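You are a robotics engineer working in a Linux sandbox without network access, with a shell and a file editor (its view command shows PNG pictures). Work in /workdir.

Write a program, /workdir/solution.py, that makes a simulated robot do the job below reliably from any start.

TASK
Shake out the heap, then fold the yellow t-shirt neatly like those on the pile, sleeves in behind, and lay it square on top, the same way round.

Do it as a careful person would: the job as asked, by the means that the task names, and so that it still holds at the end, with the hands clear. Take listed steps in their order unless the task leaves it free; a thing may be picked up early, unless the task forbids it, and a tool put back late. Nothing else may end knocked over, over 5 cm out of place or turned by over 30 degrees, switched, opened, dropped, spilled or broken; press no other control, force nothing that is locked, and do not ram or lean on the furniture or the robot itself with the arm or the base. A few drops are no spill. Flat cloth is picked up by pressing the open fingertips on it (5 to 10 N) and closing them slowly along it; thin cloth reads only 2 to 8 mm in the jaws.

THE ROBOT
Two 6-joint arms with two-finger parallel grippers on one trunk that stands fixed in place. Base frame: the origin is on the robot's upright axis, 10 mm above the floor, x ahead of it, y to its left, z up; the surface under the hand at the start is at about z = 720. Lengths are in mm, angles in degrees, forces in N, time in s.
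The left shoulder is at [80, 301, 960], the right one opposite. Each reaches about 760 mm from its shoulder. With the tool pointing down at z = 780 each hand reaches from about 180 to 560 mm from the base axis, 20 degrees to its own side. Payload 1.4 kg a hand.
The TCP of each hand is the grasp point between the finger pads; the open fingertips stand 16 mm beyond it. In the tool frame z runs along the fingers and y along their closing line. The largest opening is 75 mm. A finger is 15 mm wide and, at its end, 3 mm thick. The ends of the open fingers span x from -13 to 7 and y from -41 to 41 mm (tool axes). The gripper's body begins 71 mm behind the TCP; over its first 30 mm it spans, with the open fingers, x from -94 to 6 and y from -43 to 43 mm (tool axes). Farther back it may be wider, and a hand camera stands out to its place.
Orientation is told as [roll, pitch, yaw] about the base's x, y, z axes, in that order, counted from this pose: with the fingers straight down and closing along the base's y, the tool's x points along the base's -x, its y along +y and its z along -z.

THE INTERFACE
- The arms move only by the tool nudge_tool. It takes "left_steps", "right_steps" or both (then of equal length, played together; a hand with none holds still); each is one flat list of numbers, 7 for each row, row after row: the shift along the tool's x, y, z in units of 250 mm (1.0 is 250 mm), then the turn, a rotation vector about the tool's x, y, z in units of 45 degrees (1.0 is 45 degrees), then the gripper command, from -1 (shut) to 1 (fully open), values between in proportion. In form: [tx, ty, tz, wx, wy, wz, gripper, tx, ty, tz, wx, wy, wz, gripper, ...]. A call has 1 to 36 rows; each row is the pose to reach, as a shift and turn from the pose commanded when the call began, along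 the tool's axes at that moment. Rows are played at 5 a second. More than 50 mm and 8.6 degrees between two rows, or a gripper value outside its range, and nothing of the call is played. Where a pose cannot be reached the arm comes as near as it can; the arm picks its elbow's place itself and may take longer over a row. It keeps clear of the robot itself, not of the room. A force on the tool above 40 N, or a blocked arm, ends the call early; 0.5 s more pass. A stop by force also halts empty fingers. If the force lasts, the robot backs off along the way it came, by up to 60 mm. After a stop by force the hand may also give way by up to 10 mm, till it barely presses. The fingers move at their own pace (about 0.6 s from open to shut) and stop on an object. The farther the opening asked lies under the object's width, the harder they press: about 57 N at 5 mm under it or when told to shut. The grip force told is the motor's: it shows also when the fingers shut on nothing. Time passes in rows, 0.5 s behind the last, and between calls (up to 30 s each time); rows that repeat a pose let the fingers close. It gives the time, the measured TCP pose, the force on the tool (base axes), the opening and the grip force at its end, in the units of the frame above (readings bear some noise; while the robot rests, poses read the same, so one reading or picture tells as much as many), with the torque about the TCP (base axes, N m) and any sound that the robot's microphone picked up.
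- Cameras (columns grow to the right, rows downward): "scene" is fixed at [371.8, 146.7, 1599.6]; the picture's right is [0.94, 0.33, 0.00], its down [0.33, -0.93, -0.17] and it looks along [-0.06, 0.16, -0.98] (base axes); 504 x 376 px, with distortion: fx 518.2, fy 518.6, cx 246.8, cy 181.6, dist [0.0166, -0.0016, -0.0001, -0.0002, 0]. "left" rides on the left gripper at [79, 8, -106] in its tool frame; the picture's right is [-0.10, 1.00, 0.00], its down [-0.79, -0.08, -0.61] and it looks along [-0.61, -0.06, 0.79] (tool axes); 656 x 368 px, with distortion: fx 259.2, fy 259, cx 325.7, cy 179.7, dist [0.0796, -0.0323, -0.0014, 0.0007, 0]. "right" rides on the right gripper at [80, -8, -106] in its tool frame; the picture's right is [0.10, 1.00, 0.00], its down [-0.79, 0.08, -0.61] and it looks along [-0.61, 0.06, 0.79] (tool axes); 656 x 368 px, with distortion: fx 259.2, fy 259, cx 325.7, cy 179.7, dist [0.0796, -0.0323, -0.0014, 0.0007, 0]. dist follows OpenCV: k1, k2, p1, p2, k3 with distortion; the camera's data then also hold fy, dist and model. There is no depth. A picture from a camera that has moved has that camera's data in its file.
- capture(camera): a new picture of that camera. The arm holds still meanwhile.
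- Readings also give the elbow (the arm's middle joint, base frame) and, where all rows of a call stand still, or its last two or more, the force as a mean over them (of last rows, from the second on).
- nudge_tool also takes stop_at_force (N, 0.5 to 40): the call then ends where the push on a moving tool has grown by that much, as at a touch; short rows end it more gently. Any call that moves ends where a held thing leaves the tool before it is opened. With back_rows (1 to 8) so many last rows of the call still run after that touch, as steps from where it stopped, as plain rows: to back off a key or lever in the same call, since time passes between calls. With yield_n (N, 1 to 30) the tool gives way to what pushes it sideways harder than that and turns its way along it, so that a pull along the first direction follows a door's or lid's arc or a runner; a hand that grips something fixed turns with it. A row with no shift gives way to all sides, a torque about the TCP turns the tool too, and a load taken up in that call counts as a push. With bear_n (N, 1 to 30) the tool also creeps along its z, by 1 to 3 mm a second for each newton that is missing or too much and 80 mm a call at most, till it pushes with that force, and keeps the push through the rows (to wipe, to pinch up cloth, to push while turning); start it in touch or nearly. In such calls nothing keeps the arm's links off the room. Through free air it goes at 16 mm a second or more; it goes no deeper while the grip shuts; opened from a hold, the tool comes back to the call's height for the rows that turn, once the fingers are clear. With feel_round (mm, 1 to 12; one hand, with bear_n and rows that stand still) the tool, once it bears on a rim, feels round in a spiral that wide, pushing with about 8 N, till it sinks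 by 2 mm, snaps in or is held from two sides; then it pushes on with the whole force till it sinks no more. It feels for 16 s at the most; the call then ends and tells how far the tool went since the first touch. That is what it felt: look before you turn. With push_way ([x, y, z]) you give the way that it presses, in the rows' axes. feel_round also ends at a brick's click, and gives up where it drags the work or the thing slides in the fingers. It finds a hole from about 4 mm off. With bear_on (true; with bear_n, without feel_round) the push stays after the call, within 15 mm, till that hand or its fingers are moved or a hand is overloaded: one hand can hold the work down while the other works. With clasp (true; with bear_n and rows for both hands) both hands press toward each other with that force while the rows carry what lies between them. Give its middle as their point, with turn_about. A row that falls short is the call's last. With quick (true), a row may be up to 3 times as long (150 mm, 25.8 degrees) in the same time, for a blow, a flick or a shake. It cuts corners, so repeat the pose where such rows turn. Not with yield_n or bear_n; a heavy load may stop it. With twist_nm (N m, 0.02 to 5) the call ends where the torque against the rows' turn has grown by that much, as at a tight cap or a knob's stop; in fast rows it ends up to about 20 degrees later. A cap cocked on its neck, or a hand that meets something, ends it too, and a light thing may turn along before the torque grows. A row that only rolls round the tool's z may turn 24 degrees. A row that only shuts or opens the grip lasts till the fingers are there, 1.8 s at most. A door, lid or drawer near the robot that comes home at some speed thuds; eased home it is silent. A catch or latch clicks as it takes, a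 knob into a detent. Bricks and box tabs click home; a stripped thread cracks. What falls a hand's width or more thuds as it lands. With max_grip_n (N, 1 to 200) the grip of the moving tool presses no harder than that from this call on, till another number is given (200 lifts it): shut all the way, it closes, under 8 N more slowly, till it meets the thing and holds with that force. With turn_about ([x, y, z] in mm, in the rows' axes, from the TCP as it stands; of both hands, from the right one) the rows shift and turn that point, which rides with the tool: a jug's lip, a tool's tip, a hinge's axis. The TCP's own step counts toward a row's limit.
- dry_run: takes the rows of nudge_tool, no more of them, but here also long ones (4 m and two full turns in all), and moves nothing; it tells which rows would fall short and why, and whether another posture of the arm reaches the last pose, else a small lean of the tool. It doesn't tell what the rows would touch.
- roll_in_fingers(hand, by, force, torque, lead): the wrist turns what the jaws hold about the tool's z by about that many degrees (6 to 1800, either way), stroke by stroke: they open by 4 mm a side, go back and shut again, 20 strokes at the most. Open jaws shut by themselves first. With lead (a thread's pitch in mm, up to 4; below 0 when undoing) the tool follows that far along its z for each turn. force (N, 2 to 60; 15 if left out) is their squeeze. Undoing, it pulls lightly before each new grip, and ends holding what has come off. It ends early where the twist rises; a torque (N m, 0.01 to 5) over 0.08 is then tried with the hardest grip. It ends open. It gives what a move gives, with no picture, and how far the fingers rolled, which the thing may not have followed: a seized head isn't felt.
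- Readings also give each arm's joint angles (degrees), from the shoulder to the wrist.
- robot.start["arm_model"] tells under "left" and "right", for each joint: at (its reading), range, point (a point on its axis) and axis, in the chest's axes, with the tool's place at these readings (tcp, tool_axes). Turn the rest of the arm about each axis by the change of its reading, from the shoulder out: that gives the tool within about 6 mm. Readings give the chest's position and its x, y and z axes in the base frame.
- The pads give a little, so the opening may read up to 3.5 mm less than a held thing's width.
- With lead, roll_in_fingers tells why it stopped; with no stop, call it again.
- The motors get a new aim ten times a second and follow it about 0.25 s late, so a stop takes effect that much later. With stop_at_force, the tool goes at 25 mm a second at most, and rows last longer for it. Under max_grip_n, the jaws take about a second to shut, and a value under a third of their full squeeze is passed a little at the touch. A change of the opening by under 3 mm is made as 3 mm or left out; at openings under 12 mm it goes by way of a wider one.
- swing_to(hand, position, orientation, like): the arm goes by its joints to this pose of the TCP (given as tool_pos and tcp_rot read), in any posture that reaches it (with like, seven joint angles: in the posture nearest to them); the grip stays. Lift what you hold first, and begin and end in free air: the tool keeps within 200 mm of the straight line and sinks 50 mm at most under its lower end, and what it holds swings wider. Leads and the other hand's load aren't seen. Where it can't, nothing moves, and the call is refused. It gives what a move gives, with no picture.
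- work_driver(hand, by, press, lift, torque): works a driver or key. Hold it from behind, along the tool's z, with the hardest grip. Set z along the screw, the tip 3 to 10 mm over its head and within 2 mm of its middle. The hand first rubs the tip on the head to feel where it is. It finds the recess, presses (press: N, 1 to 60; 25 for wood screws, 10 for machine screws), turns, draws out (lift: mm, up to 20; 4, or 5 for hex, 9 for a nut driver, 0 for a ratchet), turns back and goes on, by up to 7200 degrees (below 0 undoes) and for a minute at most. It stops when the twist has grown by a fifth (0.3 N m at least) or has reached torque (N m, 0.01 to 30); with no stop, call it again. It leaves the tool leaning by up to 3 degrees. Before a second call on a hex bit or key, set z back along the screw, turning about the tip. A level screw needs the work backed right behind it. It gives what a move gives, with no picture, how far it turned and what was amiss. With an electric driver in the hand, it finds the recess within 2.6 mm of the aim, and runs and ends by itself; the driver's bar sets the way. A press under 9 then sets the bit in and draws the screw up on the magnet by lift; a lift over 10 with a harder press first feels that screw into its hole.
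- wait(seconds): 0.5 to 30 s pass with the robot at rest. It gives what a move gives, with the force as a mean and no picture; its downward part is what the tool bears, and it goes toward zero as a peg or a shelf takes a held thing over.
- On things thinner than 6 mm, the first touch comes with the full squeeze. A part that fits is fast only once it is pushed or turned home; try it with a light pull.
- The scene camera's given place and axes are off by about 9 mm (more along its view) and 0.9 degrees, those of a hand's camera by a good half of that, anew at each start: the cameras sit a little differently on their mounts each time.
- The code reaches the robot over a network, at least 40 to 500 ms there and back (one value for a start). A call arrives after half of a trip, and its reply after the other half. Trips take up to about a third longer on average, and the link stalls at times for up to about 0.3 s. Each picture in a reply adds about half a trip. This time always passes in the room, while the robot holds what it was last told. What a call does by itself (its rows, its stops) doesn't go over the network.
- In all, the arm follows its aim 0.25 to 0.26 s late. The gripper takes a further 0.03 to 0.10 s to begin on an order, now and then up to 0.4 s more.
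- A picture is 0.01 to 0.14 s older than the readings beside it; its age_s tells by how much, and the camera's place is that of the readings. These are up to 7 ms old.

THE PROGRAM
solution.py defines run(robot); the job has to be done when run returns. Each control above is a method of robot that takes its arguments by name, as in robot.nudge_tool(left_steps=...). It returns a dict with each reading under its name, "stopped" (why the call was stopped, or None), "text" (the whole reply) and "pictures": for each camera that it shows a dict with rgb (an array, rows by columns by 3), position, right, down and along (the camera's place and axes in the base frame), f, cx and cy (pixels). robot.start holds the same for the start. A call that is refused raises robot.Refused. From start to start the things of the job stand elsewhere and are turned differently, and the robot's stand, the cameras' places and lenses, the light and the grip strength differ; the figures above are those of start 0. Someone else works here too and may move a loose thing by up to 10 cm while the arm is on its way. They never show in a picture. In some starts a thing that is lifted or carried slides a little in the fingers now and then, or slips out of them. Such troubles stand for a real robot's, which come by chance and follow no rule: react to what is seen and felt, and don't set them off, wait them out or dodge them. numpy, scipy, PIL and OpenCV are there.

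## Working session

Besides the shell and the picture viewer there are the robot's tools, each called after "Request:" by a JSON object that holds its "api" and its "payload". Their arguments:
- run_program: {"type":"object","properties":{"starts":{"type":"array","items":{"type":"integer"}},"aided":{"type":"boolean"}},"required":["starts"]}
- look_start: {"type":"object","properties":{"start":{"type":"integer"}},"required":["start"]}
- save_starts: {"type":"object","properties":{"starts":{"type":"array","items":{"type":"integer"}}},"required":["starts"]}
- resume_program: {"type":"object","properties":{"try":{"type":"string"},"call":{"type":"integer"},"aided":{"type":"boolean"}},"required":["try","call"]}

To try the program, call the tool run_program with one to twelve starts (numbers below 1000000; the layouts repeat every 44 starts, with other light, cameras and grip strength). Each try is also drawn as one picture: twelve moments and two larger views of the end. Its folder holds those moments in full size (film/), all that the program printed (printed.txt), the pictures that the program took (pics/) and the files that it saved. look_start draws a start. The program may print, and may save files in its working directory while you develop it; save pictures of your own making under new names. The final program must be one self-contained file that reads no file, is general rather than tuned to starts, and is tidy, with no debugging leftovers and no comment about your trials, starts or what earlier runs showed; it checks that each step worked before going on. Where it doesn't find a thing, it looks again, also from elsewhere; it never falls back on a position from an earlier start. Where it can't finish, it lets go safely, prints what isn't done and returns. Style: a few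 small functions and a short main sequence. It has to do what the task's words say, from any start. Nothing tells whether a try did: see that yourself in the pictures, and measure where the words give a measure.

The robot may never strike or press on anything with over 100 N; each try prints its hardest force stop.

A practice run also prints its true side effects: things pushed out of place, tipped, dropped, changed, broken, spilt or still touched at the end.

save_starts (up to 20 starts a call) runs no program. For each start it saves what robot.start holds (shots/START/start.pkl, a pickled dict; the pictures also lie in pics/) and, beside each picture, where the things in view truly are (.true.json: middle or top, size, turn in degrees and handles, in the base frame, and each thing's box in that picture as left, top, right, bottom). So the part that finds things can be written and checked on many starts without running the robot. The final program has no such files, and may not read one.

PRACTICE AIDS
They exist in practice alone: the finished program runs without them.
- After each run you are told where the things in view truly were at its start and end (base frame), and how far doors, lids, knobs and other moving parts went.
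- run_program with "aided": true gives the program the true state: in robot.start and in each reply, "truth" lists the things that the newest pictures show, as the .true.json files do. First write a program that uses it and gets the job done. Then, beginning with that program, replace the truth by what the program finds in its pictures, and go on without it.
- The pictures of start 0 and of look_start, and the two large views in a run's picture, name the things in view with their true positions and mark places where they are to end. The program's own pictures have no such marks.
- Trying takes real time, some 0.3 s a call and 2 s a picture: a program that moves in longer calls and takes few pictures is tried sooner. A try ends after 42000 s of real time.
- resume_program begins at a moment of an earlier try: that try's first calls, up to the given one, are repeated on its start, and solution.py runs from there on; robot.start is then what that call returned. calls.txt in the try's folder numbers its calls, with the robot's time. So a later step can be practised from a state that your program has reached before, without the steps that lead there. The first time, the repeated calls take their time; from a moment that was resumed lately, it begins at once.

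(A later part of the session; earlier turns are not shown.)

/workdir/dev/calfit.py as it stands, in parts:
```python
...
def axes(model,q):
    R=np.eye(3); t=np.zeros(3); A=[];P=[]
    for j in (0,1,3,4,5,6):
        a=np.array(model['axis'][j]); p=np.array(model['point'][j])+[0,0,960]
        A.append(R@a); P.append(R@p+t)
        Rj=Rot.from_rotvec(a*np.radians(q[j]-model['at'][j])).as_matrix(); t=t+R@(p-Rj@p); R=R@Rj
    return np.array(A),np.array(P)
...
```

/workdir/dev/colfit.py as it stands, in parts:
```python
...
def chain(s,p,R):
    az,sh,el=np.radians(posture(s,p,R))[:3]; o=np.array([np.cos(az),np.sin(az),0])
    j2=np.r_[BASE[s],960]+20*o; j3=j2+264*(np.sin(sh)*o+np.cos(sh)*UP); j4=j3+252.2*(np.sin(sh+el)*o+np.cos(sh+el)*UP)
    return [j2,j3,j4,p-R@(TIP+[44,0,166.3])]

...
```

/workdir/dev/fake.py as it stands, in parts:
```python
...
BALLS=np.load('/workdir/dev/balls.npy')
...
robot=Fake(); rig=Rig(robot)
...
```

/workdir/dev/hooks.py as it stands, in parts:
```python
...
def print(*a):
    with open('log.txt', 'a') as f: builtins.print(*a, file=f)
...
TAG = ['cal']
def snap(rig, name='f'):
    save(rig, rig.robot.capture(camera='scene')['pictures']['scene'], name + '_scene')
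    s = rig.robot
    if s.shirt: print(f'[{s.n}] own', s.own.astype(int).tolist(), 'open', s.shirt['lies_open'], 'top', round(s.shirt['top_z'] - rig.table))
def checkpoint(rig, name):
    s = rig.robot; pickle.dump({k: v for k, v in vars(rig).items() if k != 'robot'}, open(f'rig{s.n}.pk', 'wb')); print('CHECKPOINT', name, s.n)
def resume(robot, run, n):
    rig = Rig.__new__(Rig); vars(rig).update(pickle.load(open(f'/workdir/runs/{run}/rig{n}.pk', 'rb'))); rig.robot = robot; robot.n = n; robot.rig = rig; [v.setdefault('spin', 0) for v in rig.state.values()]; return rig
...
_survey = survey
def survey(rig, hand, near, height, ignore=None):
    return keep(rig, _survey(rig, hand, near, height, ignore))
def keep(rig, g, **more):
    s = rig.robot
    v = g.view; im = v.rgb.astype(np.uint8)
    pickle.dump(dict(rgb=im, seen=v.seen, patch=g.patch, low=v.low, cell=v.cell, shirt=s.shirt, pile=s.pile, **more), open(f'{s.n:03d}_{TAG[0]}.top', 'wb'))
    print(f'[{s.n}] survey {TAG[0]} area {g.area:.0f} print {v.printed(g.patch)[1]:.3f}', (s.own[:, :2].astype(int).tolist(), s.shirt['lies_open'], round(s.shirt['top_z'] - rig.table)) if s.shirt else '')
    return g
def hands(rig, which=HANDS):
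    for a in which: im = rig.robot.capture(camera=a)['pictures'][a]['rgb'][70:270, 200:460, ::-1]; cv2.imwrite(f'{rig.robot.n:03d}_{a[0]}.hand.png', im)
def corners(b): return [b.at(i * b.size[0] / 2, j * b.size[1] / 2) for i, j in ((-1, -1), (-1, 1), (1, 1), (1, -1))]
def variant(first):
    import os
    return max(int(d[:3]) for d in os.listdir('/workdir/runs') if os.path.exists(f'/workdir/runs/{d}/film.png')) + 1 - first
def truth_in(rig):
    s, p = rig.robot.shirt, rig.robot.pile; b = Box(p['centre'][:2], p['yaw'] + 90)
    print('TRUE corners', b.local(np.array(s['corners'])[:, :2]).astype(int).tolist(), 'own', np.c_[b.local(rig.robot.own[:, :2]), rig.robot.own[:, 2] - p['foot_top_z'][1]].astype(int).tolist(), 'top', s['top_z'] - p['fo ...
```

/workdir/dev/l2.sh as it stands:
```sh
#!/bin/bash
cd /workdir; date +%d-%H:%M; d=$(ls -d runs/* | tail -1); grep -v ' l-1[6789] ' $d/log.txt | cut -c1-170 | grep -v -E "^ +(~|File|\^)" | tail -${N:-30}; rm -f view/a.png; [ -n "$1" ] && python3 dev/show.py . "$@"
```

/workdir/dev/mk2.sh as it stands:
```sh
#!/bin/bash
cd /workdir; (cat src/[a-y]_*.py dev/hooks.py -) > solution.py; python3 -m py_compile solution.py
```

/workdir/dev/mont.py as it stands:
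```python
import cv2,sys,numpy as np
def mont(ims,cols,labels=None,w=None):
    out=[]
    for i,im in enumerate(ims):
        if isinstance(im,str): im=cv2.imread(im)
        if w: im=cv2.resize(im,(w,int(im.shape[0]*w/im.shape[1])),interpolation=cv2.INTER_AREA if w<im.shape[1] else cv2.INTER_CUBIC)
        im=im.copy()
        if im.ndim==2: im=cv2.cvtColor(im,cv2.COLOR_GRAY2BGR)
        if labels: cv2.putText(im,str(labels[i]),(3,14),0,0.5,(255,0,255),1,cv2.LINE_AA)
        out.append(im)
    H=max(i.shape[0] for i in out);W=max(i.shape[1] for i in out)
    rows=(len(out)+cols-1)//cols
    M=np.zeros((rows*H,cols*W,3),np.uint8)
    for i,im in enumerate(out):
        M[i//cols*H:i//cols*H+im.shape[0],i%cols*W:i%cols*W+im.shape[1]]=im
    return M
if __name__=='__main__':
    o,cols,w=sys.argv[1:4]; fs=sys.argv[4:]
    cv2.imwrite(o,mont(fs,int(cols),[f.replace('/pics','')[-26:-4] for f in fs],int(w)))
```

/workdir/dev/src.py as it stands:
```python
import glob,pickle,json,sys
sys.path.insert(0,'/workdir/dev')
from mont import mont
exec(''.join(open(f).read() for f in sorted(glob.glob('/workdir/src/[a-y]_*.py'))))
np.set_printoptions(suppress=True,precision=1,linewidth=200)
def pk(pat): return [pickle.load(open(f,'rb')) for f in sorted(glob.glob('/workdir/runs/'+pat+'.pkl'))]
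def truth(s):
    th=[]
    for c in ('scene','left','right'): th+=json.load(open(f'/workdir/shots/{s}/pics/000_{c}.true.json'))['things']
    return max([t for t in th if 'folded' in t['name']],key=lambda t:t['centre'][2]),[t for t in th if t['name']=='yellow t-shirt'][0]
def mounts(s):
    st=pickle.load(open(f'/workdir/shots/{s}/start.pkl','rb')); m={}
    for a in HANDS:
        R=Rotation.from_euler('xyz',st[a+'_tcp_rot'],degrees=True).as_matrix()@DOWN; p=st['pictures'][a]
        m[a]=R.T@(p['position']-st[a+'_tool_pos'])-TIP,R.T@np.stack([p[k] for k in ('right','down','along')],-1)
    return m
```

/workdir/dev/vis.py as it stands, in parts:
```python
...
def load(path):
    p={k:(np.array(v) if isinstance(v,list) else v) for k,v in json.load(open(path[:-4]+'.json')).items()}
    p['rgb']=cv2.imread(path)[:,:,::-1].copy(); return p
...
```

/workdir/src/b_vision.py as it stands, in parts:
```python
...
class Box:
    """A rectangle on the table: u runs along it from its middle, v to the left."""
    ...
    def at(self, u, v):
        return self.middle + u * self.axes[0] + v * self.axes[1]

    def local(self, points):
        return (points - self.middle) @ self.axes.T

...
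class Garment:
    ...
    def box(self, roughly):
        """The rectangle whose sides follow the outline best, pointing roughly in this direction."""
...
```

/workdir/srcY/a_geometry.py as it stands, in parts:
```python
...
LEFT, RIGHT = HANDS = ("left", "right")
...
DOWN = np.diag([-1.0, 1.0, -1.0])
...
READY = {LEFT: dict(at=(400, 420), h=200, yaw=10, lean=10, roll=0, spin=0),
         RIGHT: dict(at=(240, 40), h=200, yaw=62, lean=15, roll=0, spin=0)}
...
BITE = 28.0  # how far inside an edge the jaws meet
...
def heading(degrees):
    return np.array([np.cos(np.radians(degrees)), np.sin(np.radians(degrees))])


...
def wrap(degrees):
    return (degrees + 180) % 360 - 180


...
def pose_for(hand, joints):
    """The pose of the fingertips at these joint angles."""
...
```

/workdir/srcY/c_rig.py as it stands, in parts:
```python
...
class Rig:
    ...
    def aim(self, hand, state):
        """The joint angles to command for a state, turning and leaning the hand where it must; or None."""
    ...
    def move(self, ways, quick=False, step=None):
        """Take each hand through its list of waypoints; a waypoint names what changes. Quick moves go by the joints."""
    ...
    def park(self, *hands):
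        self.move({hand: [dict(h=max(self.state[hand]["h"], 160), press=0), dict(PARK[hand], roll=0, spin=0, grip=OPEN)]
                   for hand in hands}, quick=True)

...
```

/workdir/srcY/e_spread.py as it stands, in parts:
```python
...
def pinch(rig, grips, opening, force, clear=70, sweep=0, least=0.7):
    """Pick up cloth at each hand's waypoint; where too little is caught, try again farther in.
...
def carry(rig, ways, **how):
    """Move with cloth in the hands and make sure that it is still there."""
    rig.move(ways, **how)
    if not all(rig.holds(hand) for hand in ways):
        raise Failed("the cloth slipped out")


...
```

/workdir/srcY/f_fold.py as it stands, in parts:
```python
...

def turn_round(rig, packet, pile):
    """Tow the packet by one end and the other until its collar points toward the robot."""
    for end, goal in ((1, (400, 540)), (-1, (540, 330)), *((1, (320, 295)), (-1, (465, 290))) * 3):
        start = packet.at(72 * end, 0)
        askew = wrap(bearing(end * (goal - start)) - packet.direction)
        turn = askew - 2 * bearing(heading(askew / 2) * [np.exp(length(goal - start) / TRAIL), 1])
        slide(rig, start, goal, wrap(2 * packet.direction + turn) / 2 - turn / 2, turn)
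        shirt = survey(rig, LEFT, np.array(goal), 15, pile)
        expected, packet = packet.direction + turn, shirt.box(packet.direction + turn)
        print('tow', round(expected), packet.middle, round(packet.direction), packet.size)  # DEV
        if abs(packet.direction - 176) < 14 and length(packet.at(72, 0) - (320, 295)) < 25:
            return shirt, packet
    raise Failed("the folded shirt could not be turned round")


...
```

View /workdir/view/a.png

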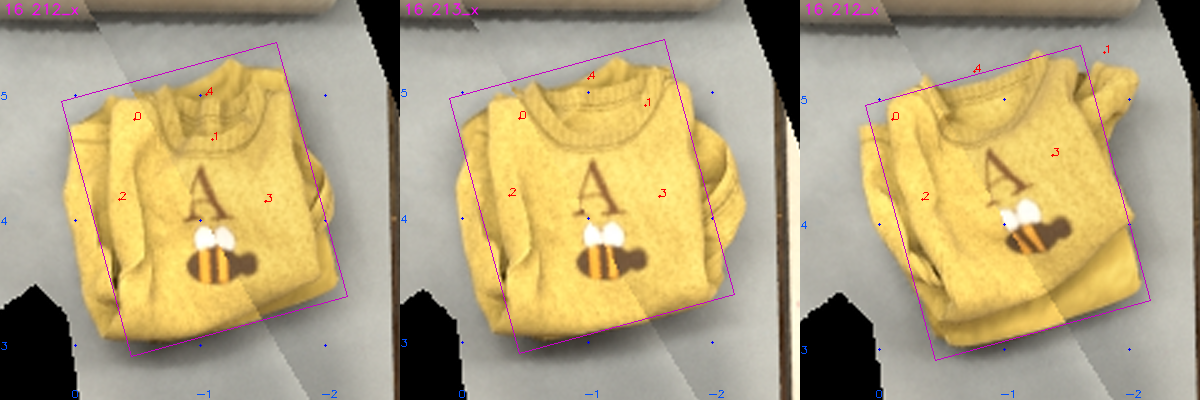

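```bash
cd /workdir; sed -n '/^def main/,$p' runs/061*/solution.py | tail -32; sed -n '/^def main/,$p' runs/064*/solution.py; cat dev/fake.py | head -40
```

```text
def main(robot):
    rig = resume(robot, '059_start16', 214); pile = Box(*rig.pb); top = rig.ph; TAG[0]='x'
    shirt = survey(rig, LEFT, np.array([420, 340]), 15, pile); packet = shirt.box(0)
    held, span = take_by_sides(rig, shirt, packet, 100, 72, 4.5)
    carry(rig, astride(held, span - 20, [(0, 60, 20, 0)]), step=15); snap(rig); print(robot.shirt['corners']); hands(rig, [LEFT])
    carry(rig, astride(held, span - 20, [(0, 130, 20, 0)]), step=20); snap(rig); print(robot.shirt['corners']); hands(rig, [LEFT])
    carry(rig, astride(held, span, [(0, 10, 20, 0)]), step=20); snap(rig)
    draw_away(rig); rig.park(RIGHT)
    survey(rig, LEFT, np.array([420, 340]), 15, pile)
def main(robot):
    rig = resume(robot, '059_start16', 214); pile = Box(*rig.pb); top = rig.ph; TAG[0]='x'
    shirt = _survey(rig, LEFT, np.array([420, 340]), 15, pile); packet = shirt.box(0)
    w = packet.size[1] / 2; hang = 2 * w - 40
    pinch(rig, {LEFT: dict(at=packet.at(0, BITE - w), inward=packet.direction + 90, yaw=packet.direction, lean=0, roll=8)}, 72, 4, 130, 8, 5.5)
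    def way(points): return {LEFT: [dict(at=packet.at(0, w + v * hang), h=h * hang, roll=r) for v, h, r in points]}
    carry(rig, way([(-0.95, 0.5, 10), (-0.7, 0.85, 10), (-0.4, 1.0, 5)]), step=22); snap(rig); print(robot.shirt['corners']); hands(rig, [LEFT])
    carry(rig, way([(-0.1, 1.0, 0), (0.25, 0.85, -10), (0.6, 0.5, -25), (0.8, 0.2, -40), (0.85, 0.1, -40)]), step=22); snap(rig); hands(rig, [LEFT])
    at = rig.state[LEFT]['at']; o = packet.axes[1]
    rig.move({LEFT: [dict(at=at + 3 * o, h=4, grip=45, rows=4), dict(at=at + 50 * o, h=14, rows=4), dict(at=at + 60 * o, h=100)]})
    s = survey(rig, LEFT, np.array([420, 440]), 15, pile); b = s.box(0); print(b.middle, b.direction, b.size)
"""kinematic stand-in: python3 dev/fake.py <<E code using rig E"""
import sys,io,contextlib; sys.path.insert(0,'/workdir/dev')
import colfit as CF
exec(open('/workdir/dev/src.py').read())
BALLS=np.load('/workdir/dev/balls.npy')
class Fake:
    class Refused(Exception): pass
    def __init__(s,n=2):
        s.start=pickle.load(open(f'/workdir/shots/{n}/start.pkl','rb')); s.r=dict(s.start); s.m=mounts(n); s.verbose=1; s.t=0
    def pose(s,a):
        R=Rotation.from_euler('xyz',s.r[a+'_tcp_rot'],degrees=True).as_matrix()@DOWN; return np.array(s.r[a+'_tool_pos']),R
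    def swing_to(s,**k): return s.r
    def capture(s,camera):
        p,R=s.pose(camera); o,C=s.m[camera]; C=R@C
        return {'pictures':{camera:dict(s.start['pictures'][camera],position=p+R@(TIP+o),right=C[:,0],down=C[:,1],along=C[:,2])}}
    def nudge_tool(s,quick=False,**k):
        P0={a:s.pose(a) for a in HANDS}; G=[]; low=[]; near=[]; ln={a:[] for a in HANDS}
        for i in range(len(next(iter(k.values())))//7):
            for a in HANDS:
                if a+'_steps' in k:
                    r=np.array(k[a+'_steps'][7*i:7*i+7]); p,R=P0[a]; p=p+R@r[:3]*250; R=R@Rotation.from_rotvec(r[3:6]*45,degrees=True).as_matrix(); q,Q=s.pose(a)
                    assert length(p-q)<(150 if quick else 50) and np.degrees(Rotation.from_matrix(Q.T@R).magnitude())<(25.8 if quick else 8.6)
                    s.r[a+'_tool_pos']=p; s.r[a+'_tcp_rot']=Rotation.from_matrix(R@DOWN).as_euler('xyz',degrees=True); s.r[a+'_gripper_width']=max(7,(r[6]+1)*37.5)
                    c=p+R@(TIP+LENS); low.append(c[2]-730); near.append(min(c[0],p[0]-23) if abs(p[1])<520 and min(c[2],p[2])<900 else 999); ln[a].append(-Rotation.from_matrix(R@DOWN).as_euler('ZYX',degrees=True)[1])
            P=[s.pose(a) for a in HANDS]
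            G.append(CF.gap(BALLS,np.array([[np.vstack([p+R@TIP,R.T,CF.chain(a,p+R@TIP,R)]) for a,(p,R) in zip(HANDS,P)]]))[0])
        s.t+=.2*len(G)+.7
        if s.verbose or min(G)<15 or min(near)<192 or min(low)<35: print(f'rows {len(G)} gap {min(G):.0f}@{np.argmin(G)} camh {min(low):.0f} camx {min(near):.0f}',*[f'{a[0]} {s.pose(a)[0].round()} lean {min(v):.0f}..{max(v):.0f}' for a,v in ln.items() if v])
        return s.r
robot=Fake(); rig=Rig(robot)
if __name__=='__main__': exec(sys.stdin.read())
```

```bash
cd /workdir && cat dev/truth.py; python3 dev/fake.py <<'E'
import glob, json
robot.verbose=0
def gap(states):
    P=[]
    for a in HANDS:
        j=rig.aim(a,states[a])
        if j is None: return None
        p,R=pose_for(a,j); P.append(np.vstack([p,R.T,CF.chain(a,p,R)]))
    E=[Rotation.from_matrix(q[1:4].T@DOWN).as_euler('ZYX',degrees=True).round().astype(int)*[1,-1,1] for q in P]
    return round(CF.gap(BALLS,np.array([P]))[0]), E[0].tolist(), E[1].tolist()
def beside(box,span,h,roll,grip):
    return {a:dict(at=box.at(0,s*span/2),h=h,yaw=box.direction,lean=0,roll=-s*r,spin=0,grip=grip,press=0) for a,s,r in ((LEFT,1,roll[0]),(RIGHT,-1,roll[1]))}
for c,d in (((350,290),0),((350,260),0),((350,230),0),((380,260),0),((350,270),20),((350,290),30)):
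    print(c,d,[gap(beside(Box(c,d),124,0,r,72)) for r in ((8,8),(14,14))])
for n in range(20):
    t=json.load(open(glob.glob(f'shots/{n}/pics/*scene.true.json')[0])); t=t if isinstance(t,list) else t['things']
    ps=[p for p in t if p['name'].startswith('folded')]
    if not ps: continue
    p=max(ps,key=lambda p:p['centre'][2]); b=Box(p['centre'][:2],wrap(p['yaw']+90))
    print(n,b.middle,b.direction,[gap(beside(b,124,h,(25,25),0)) for h in (50,120)])
E
```

```text
import pickle,json,numpy as np
for i in range(20):
    s=pickle.load(open(f'shots/{i}/start.pkl','rb'))
    T={}
    for c in ('scene','left','right'):
        for t in json.load(open(f'shots/{i}/pics/000_{c}.true.json'))['things']:
            T[(t['name'],tuple(t.get('centre',())))]=t
    p=s['pictures']['scene']
    print(i,'cam',p['position'],p['along'].round(2),p['f'],p['rgb'].shape,'hand',s['pictures']['left']['f'],s['pictures']['left']['rgb'].shape,s['pictures']['left']['model'],s['left_tool_pos'],s['right_tool_pos'],s['chest position'])
    for t in T.values():
        print('    ',{k:v for k,v in t.items() if k not in('box','corners','tilt')})
(350, 290) 0 [(60, [0, 0, -8], [6, 27, 8]), (84, [0, 0, -14], [0, 19, 14])]
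(350, 260) 0 [(47, [0, 0, -8], [0, 17, 8]), (85, [0, 0, -14], [-3, 7, 14])]
(350, 230) 0 [(53, [0, 0, -8], [-3, 6, 8]), (93, [0, 0, -14], [0, 0, 14])]
(380, 260) 0 [(53, [0, 0, -8], [6, 22, 8]), (83, [0, 0, -14], [-3, 14, 14])]
(350, 270) 20 [(63, [20, 0, -8], [23, 23, 8]), (98, [20, 0, -14], [20, 19, 14])]
(350, 290) 30 [(75, [30, 0, -8], [30, 30, 8]), (105, [30, 0, -14], [30, 27, 14])]
0 [356. -78.] -15.0 [(112, [-15, 0, -25], [-15, 0, 25]), (112, [-15, 0, -25], [-15, 0, 25])]
1 [367. -92.] -5.0 [(112, [-5, 0, -25], [-5, 0, 25]), (112, [-5, 0, -25], [-5, 0, 25])]
2 [ 338. -150.] -25.0 [(112, [-25, 0, -25], [-25, 0, 25]), (112, [-25, 0, -25], [-25, 0, 25])]
3 [ 391. -192.] 13.0 [(112, [13, 0, -25], [13, 0, 25]), (112, [13, 0, -25], [13, 0, 25])]
4 [ 342. -133.] 3.0 [(112, [3, 0, -25], [3, 0, 25]), (112, [3, 0, -25], [3, 0, 25])]
5 [ 347. -103.] 1.0 [(112, [1, 0, -25], [1, 0, 25]), (112, [1, 0, -25], [1, 0, 25])]
6 [385. -64.] -5.0 [(112, [-5, 0, -25], [-5, 0, 25]), (112, [-5, 0, -25], [-5, 0, 25])]
7 [319. -70.] -13.0 [(112, [-13, 0, -25], [-13, 0, 25]), (112, [-13, 0, -25], [-13, 0, 25])]
8 [ 322. -106.] 23.0 [(112, [23, 0, -25], [23, 0, 25]), (112, [23, 0, -25], [23, 0, 25])]
9 [403. -84.] -13.0 [(112, [-13, 0, -25], [-13, 0, 25]), (112, [-13, 0, -25], [-13, 0, 25])]
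10 [380. -83.] 31.0 [(112, [31, 0, -25], [31, 0, 25]), (112, [31, 0, -25], [31, 0, 25])]
11 [312. -91.] -4.0 [(112, [-4, 0, -25], [-4, 0, 25]), (112, [-4, 0, -25], [-4, 0, 25])]
12 [362.  49.] -26.0 [(112, [-26, 0, -25], [-26, 0, 25]), (112, [-26, 0, -25], [-26, 0, 25])]
13 [386.  31.] -14.0 [(112, [-14, 0, -25], [-14, 0, 25]), (112, [-14, 0, -25], [-14, 0, 25])]
14 [ 344. -106.] 3.0 [(112, [3, 0, -25], [3, 0, 25]), (112, [3, 0, -25], [3, 0, 25])]
15 [303. -72.] -17.0 [(112, [-17, 0, -25], [-17, -3, 25]), (112, [-17, 0, -25], [-17, 0, 25])]
16 [ 425. -104.] 16.0 [(112, [16, 0, -25], [16, 0, 25]), (112, [16, 0, -25], [16, 0, 25])]
17 [ 351. -211.] 11.0 [(112, [11, 0, -25], [11, 0, 25]), (112, [11, 0, -25], [11, 0, 25])]
18 [350.  23.] -19.0 [(112, [-19, 0, -25], [-19, 0, 25]), (112, [-19, 0, -25], [-19, 0, 25])]
19 [382. -12.] 16.0 [(112, [16, 0, -25], [16, 0, 25]), (112, [16, 0, -25], [16, 0, 25])]
```

```bash
cd /workdir && python3 - <<'E'
s=open('srcX/f_fold.py').read()
s=s[:s.index('def turn_round')]+'''def side_grip(box, u, v, h, tilt):
    """A waypoint at a box's side, the jaws closing across it and their tips tilted toward its middle line."""
    return dict(at=box.at(u, v), h=h, yaw=box.direction, lean=0, roll=-np.sign(v) * tilt, inward=box.direction - 90 * np.sign(v))


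def side_edges(garment, box, u):
    along, across = box.local(garment.points).T
    return across[abs(along - u) < 8].max(), across[abs(along - u) < 8].min()


def turn_over(rig, shirt, packet, hold=0, roll=60):
    """Turn the packet face up like a page, over its right edge."""
    left, right = side_edges(shirt, packet, hold)
    pinch(rig, {LEFT: side_grip(packet, hold, left - BITE, 0, 8)}, 72, 4, 130, 8, 5.5)
    page = left - right - 40
    carry(rig, {LEFT: [dict(at=packet.at(hold, right + v * page), h=h * page, roll=r) for v, h, r in (
        (0.95, 0.5, -10), (0.7, 0.85, -10), (0.4, 1, -5), (0.1, 1, 0), (-0.25, 0.85, roll / 4), (-0.6, 0.5, roll * 0.7), (-0.8, 0.2, roll), (-0.87, 0.1, roll))]}, step=22)
    rig.move({LEFT: [dict(at=packet.at(hold, right - 0.87 * page - out), h=h, grip=45, rows=4) for out, h in ((3, 4), (50, 14), (60, 100))]})


def lay_on_pile(rig, shirt, packet, pile, top, hold=0, tilt=45, slack=12):
    """Lift the packet by the middle of both sides and set it on the pile."""
    left, right = side_edges(shirt, packet, hold)

    def way(box, points):
        return {hand: [dict(side_grip(box, hold, edge + side * (out - BITE), h, tilt), **more) for out, h, tilt, more in points]
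                for hand, edge, side in ((LEFT, left, 1), (RIGHT, right, -1))}

    pinch(rig, {hand: grip for hand, (grip,) in way(packet, [(0, 0, 10, {})]).items()}, 72, 4, 130, 8, 5.5)
    carry(rig, way(packet, [(-slack / 2, 50, 25, {}), (-slack, top + 75, 30, {})]), step=18)
    snap(rig); print(rig.robot.shirt['corners'])  # DEV
    carry(rig, way(pile, [(-slack, top + 75, 30, {})]), step=22)
    snap(rig); truth_in(rig); hands(rig)  # DEV
    carry(rig, way(pile, [(0, top + 30, tilt, {}), (0, top + 10, tilt, {})]), step=15)
    snap(rig); truth_in(rig)  # DEV
    rig.move(way(pile, [(out, top + h, tilt, dict(grip=45, rows=4)) for out, h in ((3, 2), (45, 12), (55, 90))]))
'''
open('src/f_fold.py','w').write(s)
E
dev/mk2.sh <<'E'
def main(robot):
    rig=resume(robot,'059_start16',192); pile=Box(*rig.pb); top=rig.ph; TAG[0]='w'
    shirt = survey(rig, LEFT, np.array([380, 320]), 15, pile); packet = shirt.box(0); TAG[0]='x'
    turn_over(rig, shirt, packet, 10)
    checkpoint(rig, 'flipped')
    shirt = survey(rig, LEFT, packet.at(0, -180), 20, pile); packet = shirt.box(0); print(packet.middle, packet.direction, packet.size)
    lay_on_pile(rig, shirt, packet, pile, top)
    rig.park(LEFT); checkpoint(rig, 'laid')
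    g = keep(rig, _survey(rig, RIGHT, pile.middle, top + 22), polys=[corners(pile)]); truth_in(rig); rig.park(RIGHT)
E
```

```text
(no output)
```

Request:
{"api": "resume_program", "payload": {"try": "059_start16", "call": 192, "aided": true}}

```text
start 16: the program ran to its end; ended at 378 s after 16 calls; force stops 0; side effects: gift tee is still touched; picture: runs/070_start16/film.png
truly, at the start (base frame, mm): yellow t-shirt middle [422.0, 298.0, 760.0], its own corners (two of the hem, then the upper outer ends) [[428.0, 219.0, 730.0], [418.0, 291.0, 730.0], [519.0, 350.0, 729.0], [346.0, 242.0, 729.0]], the middle of its top edge [442.0, 383.0, 733.0], 20% lying open; folded yellow t-shirt middle [425.0, -104.0, 759.0], turned -74.0 degrees; folded yellow t-shirt middle [435.0, -91.0, 738.0], turned -76.0 degrees
truly, at the end (base frame, mm): yellow t-shirt middle [362.0, 176.0, 747.0], its own corners (two of the hem, then the upper outer ends) [[460.0, 227.0, 753.0], [419.0, 108.0, 742.0], [384.0, 225.0, 741.0], [371.0, 138.0, 737.0]], the middle of its top edge [473.0, 194.0, 732.0], 22% lying open; folded yellow t-shirt middle [433.0, -99.0, 738.0], turned -75.0 degrees; folded yellow t-shirt middle [425.0, -125.0, 759.0], turned -66.0 degrees; laundry basket middle [725.0, -50.0, 771.0], turned -90.0 degrees
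CRASH
```

```bash
cd /workdir && N=24 dev/l2.sh x,h 3 0.8 160
```

```text
04-08:12
[196] survey w area 38888 print 0.000 ([[458, 248], [455, 345], [388, 267], [388, 376], [486, 306]], 0.27, 54)
[197 t=342 w=4] L [395 400  51] l-0 e[0 2 1] g71.6 
[198 t=347 w=34] L [393 389  10] l-1 e[-1 -1 -2] g7.9 
[199 t=353 w=97] L [362 111  23] l10 e[4 0 8] g7.6 
[200 t=356 w=122] L [351  54 117] l20 e[ 0  2 -4] g44.6 
CHECKPOINT flipped 200
[204] survey x area 37352 print 0.326 ([[461, 223], [429, 108], [387, 221], [359, 122], [469, 181]], 0.26, 62)
[363.1 161.7] -7.120289193528786 [196.2 195.2]
[205 t=364 w=127] L [371 238  54] l-0 e[-2 -1  3] g71.6 R [352  80  48] l-0 e[-1  2 -3] g71.6 
[206 t=369 w=161] L [371 227  13] l-1 e[-1 -4  1] g8.3 R [352  85   6] l-1 e[-2 -2 -6] g4.3 
[207 t=373 w=210] R [352  91   4] l-1 e[-2 -4 -8] g4.7 
[208 t=378 w=257] R [352  98   7] l-1 e[-4 -4 -5] g4.0 
Traceback (most recent call last):
<run_path>.Failed: the cloth was not caught
```

View /workdir/view/a.png

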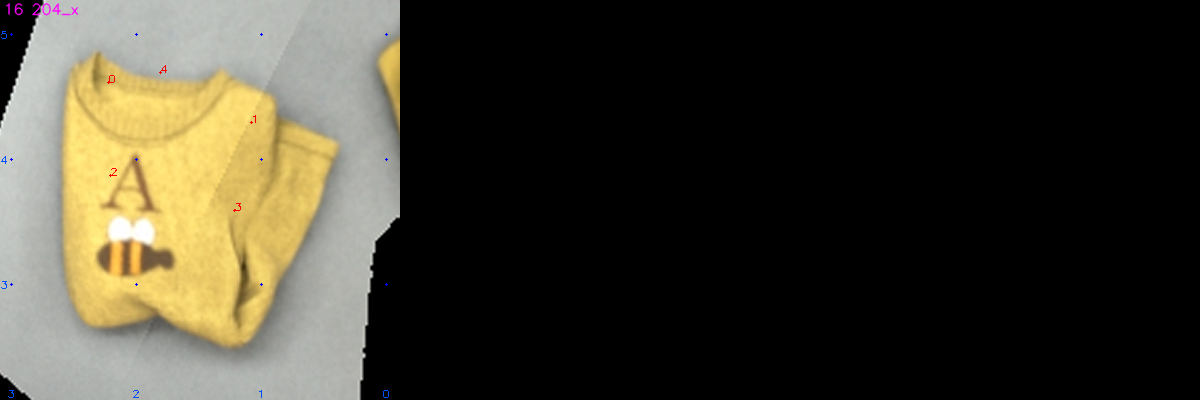

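```bash
cd /workdir; ls runs/05[56]*/*.top runs/06[014]*/*.top | sed 's/runs.//' | tr '\n' ' '; python3 dev/show.py 056,060,061,064 '*' 5 1.0 150; sed -n '/^def main/,$p' runs/060*/solution.py; grep -E "survey|own" runs/060*/log.txt
```

```text
055_start7/207_sd.top 055_start7/215_sd.top 055_start7/221_sd.top 056_start7/225_cal.top 056_start7/239_sd.top 060_start16/220_x.top 060_start16/233_x.top 060_start16/248_x.top 061_start16/220_x.top 061_start16/236_x.top 064_start16/233_x.top def main(robot):
    rig = resume(robot, '059_start16', 214); pile = Box(*rig.pb); top = rig.ph; TAG[0]='x'
    shirt = survey(rig, LEFT, np.array([420, 340]), 15, pile); packet = shirt.box(0)
    held, span = take_by_sides(rig, shirt, packet, 25, 72, 4.5)
    flip_and_lay(rig, held, span, packet.size[0], pile, top); rig.park(LEFT)
    keep(rig, _survey(rig, RIGHT, pile.middle, top + 22), polys=[corners(pile)])
[220] survey x area 39116 print 0.000 ([[316, 366], [333, 267], [387, 356], [403, 248], [296, 304]], 0.27, 51)
[225] own [[307, 384, 979], [269, 324, 956], [309, 408, 905], [265, 325, 886], [276, 343, 971]] open 0.1 top 270
[233] survey x area 33068 print 0.337 ([[525, 295], [457, 232], [439, 334], [385, 258], [489, 243]], 0.23, 66)
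[239] own [[309, -76, 999], [318, -167, 968], [307, -88, 886], [298, -136, 870], [310, -111, 988]] open 0.1 top 282
[242] own [[502, -11, 799], [496, -114, 791], [402, -68, 775], [386, -112, 792], [511, -59, 793]] open 0.25 top 92
[248] survey x area 39840 print 0.281 ([[499, -9], [496, -115], [402, -68], [385, -113], [510, -58]], 0.26, 86)
```

View /workdir/view/a.png

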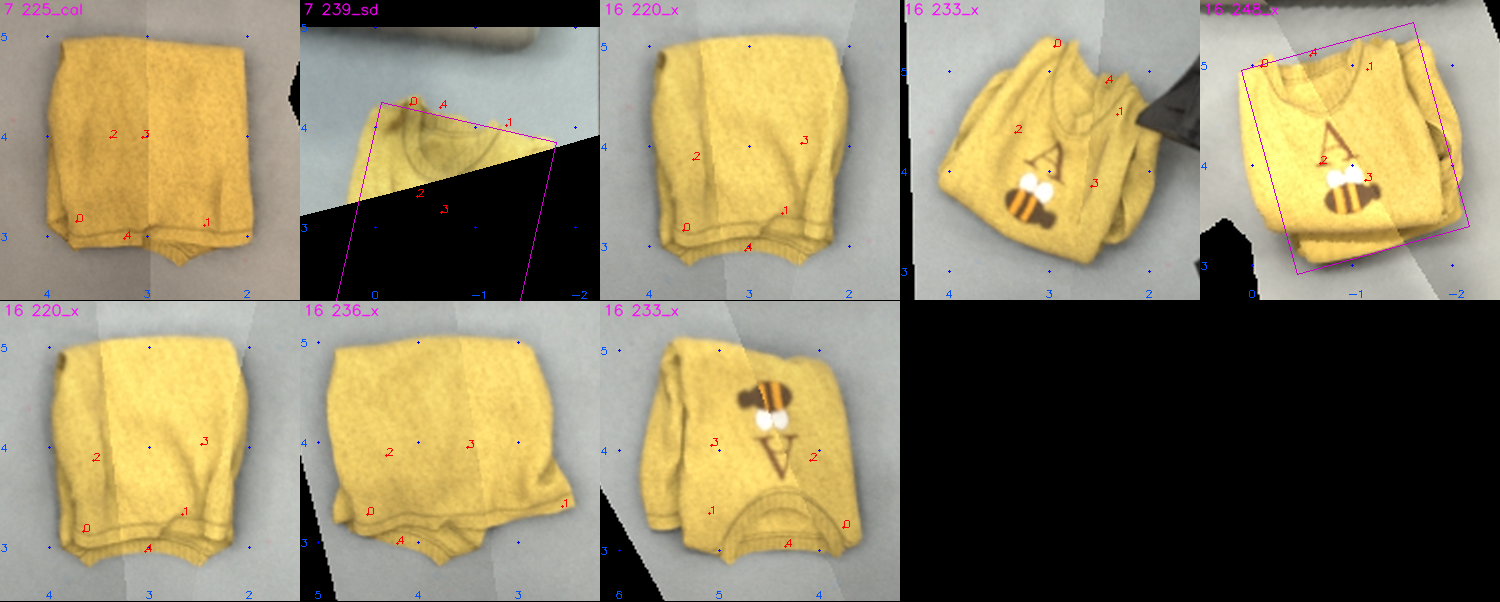

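```bash
cd /workdir && dev/mk2.sh <<'E'
def main(robot):
    rig=resume(robot,'055_start7',221); pile=Box((319,-70),-13,(229,189)); TAG[0]='w'
    k = variant(71); bite, opening, sweep, tilt = [(30, 56, 28, 8), (38, 66, 36, 4), (24, 46, 23, 0)][k]; print('variant', k)
    shirt = survey(rig, LEFT, np.array([380, 320]), 15, pile); packet = shirt.box(0); TAG[0]='x'
    hold = 0; roll = 60
    left, right = side_edges(shirt, packet, hold)
    pinch(rig, {LEFT: side_grip(packet, hold, right + bite, 0, tilt)}, opening, 4, 130, sweep, 5.5)
    snap(rig); hands(rig, [LEFT])
    page = left - right - 12 - bite
    def way(pts): return {LEFT: [dict(at=packet.at(hold, left - v * page), h=h * page, roll=-r) for v, h, r in pts]}
    carry(rig, way(((0.95, 0.5, -10), (0.7, 0.85, -10), (0.4, 1, -5), (0.1, 1, 0))), step=22); snap(rig)
    carry(rig, way(((-0.25, 0.9, roll / 3), (-0.65, 0.55, roll * 0.8), (-0.88, 0.22, roll), (-0.95, 0.1, roll))), step=22); snap(rig); hands(rig, [LEFT])
    rig.move({LEFT: [dict(at=packet.at(hold, left + 0.95 * page + out), h=h, grip=45, rows=4) for out, h in ((3, 4), (50, 14), (60, 100))]})
    shirt = survey(rig, LEFT, packet.at(0, 180), 20, pile); packet = shirt.box(0); print('BOX', packet.middle, packet.direction, packet.size)
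E
```

```text
(no output)
```

Request:
{"api": "resume_program", "payload": {"try": "055_start7", "call": 221, "aided": true}}

```text
start 7: the program ran to its end; ended at 366 s after 8 calls; force stops 0; side effects: gift tee is still touched; picture: runs/071_start7/film.png
truly, at the start (base frame, mm): yellow t-shirt middle [401.0, 321.0, 771.0], its own corners (two of the hem, then the upper outer ends) [[406.0, 242.0, 741.0], [397.0, 314.0, 741.0], [499.0, 371.0, 741.0], [324.0, 266.0, 741.0]], the middle of its top edge [423.0, 405.0, 745.0], 20% lying open; folded yellow t-shirt middle [319.0, -70.0, 771.0], turned -103.0 degrees; folded yellow t-shirt middle [329.0, -70.0, 750.0], turned -105.0 degrees
truly, at the end (base frame, mm): yellow t-shirt middle [404.0, 313.0, 753.0], its own corners (two of the hem, then the upper outer ends) [[314.0, 377.0, 746.0], [310.0, 252.0, 750.0], [398.0, 344.0, 760.0], [398.0, 311.0, 750.0]], the middle of its top edge [296.0, 330.0, 741.0], 26% lying open; folded yellow t-shirt middle [329.0, -70.0, 750.0], turned -105.0 degrees; folded yellow t-shirt middle [319.0, -70.0, 771.0], turned -103.0 degrees; laundry basket middle [687.0, -15.0, 782.0], turned -97.0 degrees
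CRASH
```

Request:
{"api": "resume_program", "payload": {"try": "055_start7", "call": 221, "aided": true}}

```text
start 7: the program ran to its end; ended at 366 s after 8 calls; force stops 0; side effects: gift tee is still touched; picture: runs/072_start7/film.png
truly, at the start (base frame, mm): yellow t-shirt middle [401.0, 321.0, 771.0], its own corners (two of the hem, then the upper outer ends) [[406.0, 242.0, 741.0], [397.0, 314.0, 741.0], [499.0, 371.0, 741.0], [324.0, 266.0, 741.0]], the middle of its top edge [423.0, 405.0, 745.0], 20% lying open; folded yellow t-shirt middle [319.0, -70.0, 771.0], turned -103.0 degrees; folded yellow t-shirt middle [329.0, -70.0, 750.0], turned -105.0 degrees
truly, at the end (base frame, mm): yellow t-shirt middle [403.0, 323.0, 753.0], its own corners (two of the hem, then the upper outer ends) [[312.0, 385.0, 746.0], [312.0, 259.0, 750.0], [397.0, 354.0, 760.0], [398.0, 321.0, 750.0]], the middle of its top edge [295.0, 338.0, 741.0], 26% lying open; folded yellow t-shirt middle [329.0, -70.0, 750.0], turned -105.0 degrees; folded yellow t-shirt middle [319.0, -70.0, 771.0], turned -103.0 degrees; laundry basket middle [687.0, -15.0, 782.0], turned -97.0 degrees
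CRASH
```

Request:
{"api": "resume_program", "payload": {"try": "055_start7", "call": 221, "aided": true}}

```text
start 7: the program ran to its end; ended at 366 s after 8 calls; force stops 0; side effects: gift tee is still touched; picture: runs/073_start7/film.png
truly, at the start (base frame, mm): yellow t-shirt middle [401.0, 321.0, 771.0], its own corners (two of the hem, then the upper outer ends) [[406.0, 242.0, 741.0], [397.0, 314.0, 741.0], [499.0, 371.0, 741.0], [324.0, 266.0, 741.0]], the middle of its top edge [423.0, 405.0, 745.0], 20% lying open; folded yellow t-shirt middle [319.0, -70.0, 771.0], turned -103.0 degrees; folded yellow t-shirt middle [329.0, -70.0, 750.0], turned -105.0 degrees
truly, at the end (base frame, mm): yellow t-shirt middle [405.0, 314.0, 753.0], its own corners (two of the hem, then the upper outer ends) [[314.0, 377.0, 746.0], [311.0, 252.0, 750.0], [399.0, 345.0, 760.0], [399.0, 312.0, 750.0]], the middle of its top edge [296.0, 330.0, 741.0], 27% lying open; folded yellow t-shirt middle [329.0, -70.0, 750.0], turned -105.0 degrees; folded yellow t-shirt middle [319.0, -70.0, 771.0], turned -103.0 degrees; laundry basket middle [687.0, -15.0, 782.0], turned -97.0 degrees
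CRASH
```

```bash
cd /workdir; grep -h -E "variant|own|BOX|Error|Failed| g[0-9]\.|survey" runs/07[123]*/log.txt | cut -c1-130; python3 dev/show.py 071,072,073 x,h 3 0.62 160
```

```text
variant 0
[225] survey w area 40996 print 0.000 ([[315, 371], [311, 243], [399, 337], [399, 305], [298, 323]], 0.29, 44)
[227 t=357 w=43] L [388 228   9] l-1 e[-1 -1 -3] g2.0 
[228 t=361 w=104] L [387 234   9] l-1 e[-2 -4 -3] g2.3 
[229 t=366 w=158] L [388 243  11] l-0 e[-1 -2 -1] g2.6 
    raise Failed("the cloth was not caught")
<run_path>.Failed: the cloth was not caught
variant 1
[225] survey w area 41012 print 0.000 ([[315, 371], [311, 243], [399, 337], [399, 305], [298, 323]], 0.29, 44)
[227 t=357 w=40] L [388 234  10] l-1 e[-1 -4 -3] g2.0 
[228 t=362 w=87] L [386 242  10] l-1 e[-3 -4 -3] g2.0 
[229 t=366 w=131] L [388 251   9] l-1 e[-2 -2 -3] g2.3 
    raise Failed("the cloth was not caught")
<run_path>.Failed: the cloth was not caught
variant 2
[225] survey w area 41012 print 0.000 ([[315, 371], [311, 243], [399, 337], [399, 305], [298, 323]], 0.29, 44)
[227 t=357 w=38] L [388 220   9] l-1 e[-1 -3 -3] g2.0 
[228 t=361 w=88] L [387 228   9] l-1 e[-2 -3 -3] g2.0 
[229 t=366 w=156] L [386 237   9] l-1 e[-3 -3 -3] g2.6 
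    raise Failed("the cloth was not caught")
<run_path>.Failed: the cloth was not caught
```

View /workdir/view/a.png

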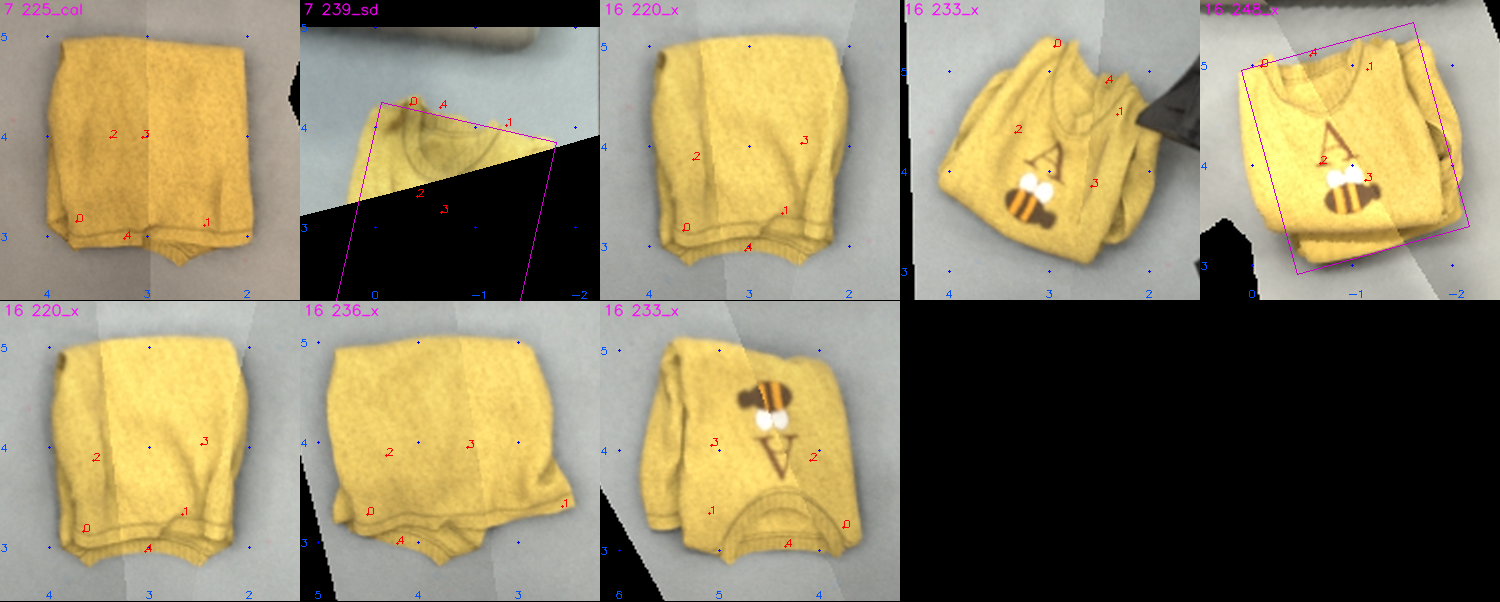

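```bash
cd /workdir; dev/mk2.sh <<'E'
def scoop(rig, packet, hold, edge, bite, opening, drag, rise, last, force):
    s = np.sign(edge)
    def pose(g, **more):
        t = min(last, np.degrees(np.arcsin(min(1, rise / max(g, 1)))))
        inner = bite + drag * g / opening
        return dict(side_grip(packet, hold, edge - s * (inner - g / 2 * heading(t)[0]), 1, t), grip=g, **more)
    rig.move({LEFT: [READY[LEFT], pose(opening, h=130), dict(h=55)]}, quick=True)
    rig.move({LEFT: [dict(h=30, rows=3), dict(h=12), dict(h=1, rows=2), dict(press=force, rows=3)] + [pose(g, rows=2) for g in (opening * .75, opening * .5, opening * .33, opening * .2, 0)] + [dict(rows=2), dict(h=12, press=0)]})
def main(robot):
    rig=resume(robot,'055_start7',221); pile=Box((319,-70),-13,(229,189)); TAG[0]='x'
    for k, v in enumerate([(28, 60, 0, 10, 40, 4), (28, 66, 14, 10, 40, 4), (28, 60, 0, 16, 45, 4), (28, 66, 14, 16, 45, 4), (28, 72, 28, 10, 10, 4), (28, 66, 16, 9, 9, 4)]):
        shirt = survey(rig, LEFT, np.array([380, 320]), 15, pile); packet = shirt.box(0)
        edge = side_edges(shirt, packet, 0)[k % 2]
        scoop(rig, packet, 0, edge, *v); print('GRASP', v, rig.reading['left_gripper_width']); hands(rig, [LEFT])
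        at = rig.state[LEFT]['at']; o = np.sign(edge) * packet.axes[1]
        rig.move({LEFT: [dict(at=at + out * o, h=h, grip=45, rows=4, roll=-45 * np.sign(edge)) for out, h in ((3, 4), (50, 14), (60, 100))]})
    survey(rig, LEFT, np.array([380, 320]), 15, pile)
E
```

```text
(no output)
```

Request:
{"api": "resume_program", "payload": {"try": "055_start7", "call": 221, "aided": true}}

```text
start 7: the program ran to its end; ended at 451 s after 52 calls; force stops 0; side effects: none; picture: runs/074_start7/film.png
truly, at the start (base frame, mm): yellow t-shirt middle [401.0, 321.0, 771.0], its own corners (two of the hem, then the upper outer ends) [[406.0, 242.0, 741.0], [397.0, 314.0, 741.0], [499.0, 371.0, 741.0], [324.0, 266.0, 741.0]], the middle of its top edge [423.0, 405.0, 745.0], 20% lying open; folded yellow t-shirt middle [319.0, -70.0, 771.0], turned -103.0 degrees; folded yellow t-shirt middle [329.0, -70.0, 750.0], turned -105.0 degrees
truly, at the end (base frame, mm): yellow t-shirt middle [404.0, 302.0, 752.0], its own corners (two of the hem, then the upper outer ends) [[312.0, 363.0, 745.0], [313.0, 236.0, 751.0], [398.0, 335.0, 752.0], [398.0, 298.0, 750.0]], the middle of its top edge [296.0, 316.0, 741.0], 27% lying open
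```

```bash
cd /workdir; d=$(ls -d runs/* | tail -1); echo $d; grep -h -E "GRASP|Error|Failed|survey" $d/log.txt | cut -c1-130; rm view/a.png; python3 dev/show.py . x,h 7 1.25 140
```

```text
runs/074_start7
[225] survey x area 40944 print 0.000 ([[315, 371], [311, 243], [399, 337], [399, 305], [298, 323]], 0.29, 44)
GRASP (28, 60, 0, 10, 40, 4) 6.7
[233] survey x area 40112 print 0.000 ([[315, 369], [311, 244], [399, 338], [399, 304], [296, 322]], 0.28, 41)
GRASP (28, 66, 14, 10, 40, 4) 4.6
[241] survey x area 39744 print 0.000 ([[314, 368], [311, 241], [398, 336], [399, 301], [296, 320]], 0.27, 41)
GRASP (28, 60, 0, 16, 45, 4) 6.7
[249] survey x area 39708 print 0.000 ([[314, 363], [311, 239], [399, 333], [399, 298], [295, 317]], 0.28, 40)
GRASP (28, 66, 14, 16, 45, 4) 6.7
[257] survey x area 39560 print 0.000 ([[314, 363], [313, 235], [399, 332], [399, 297], [296, 315]], 0.27, 40)
GRASP (28, 72, 28, 10, 10, 4) 8.1
[265] survey x area 38932 print 0.000 ([[314, 370], [311, 245], [398, 342], [399, 305], [296, 324]], 0.27, 44)
GRASP (28, 66, 16, 9, 9, 4) 6.4
[273] survey x area 38660 print 0.000 ([[312, 363], [313, 236], [398, 335], [398, 298], [296, 316]], 0.27, 41)
```

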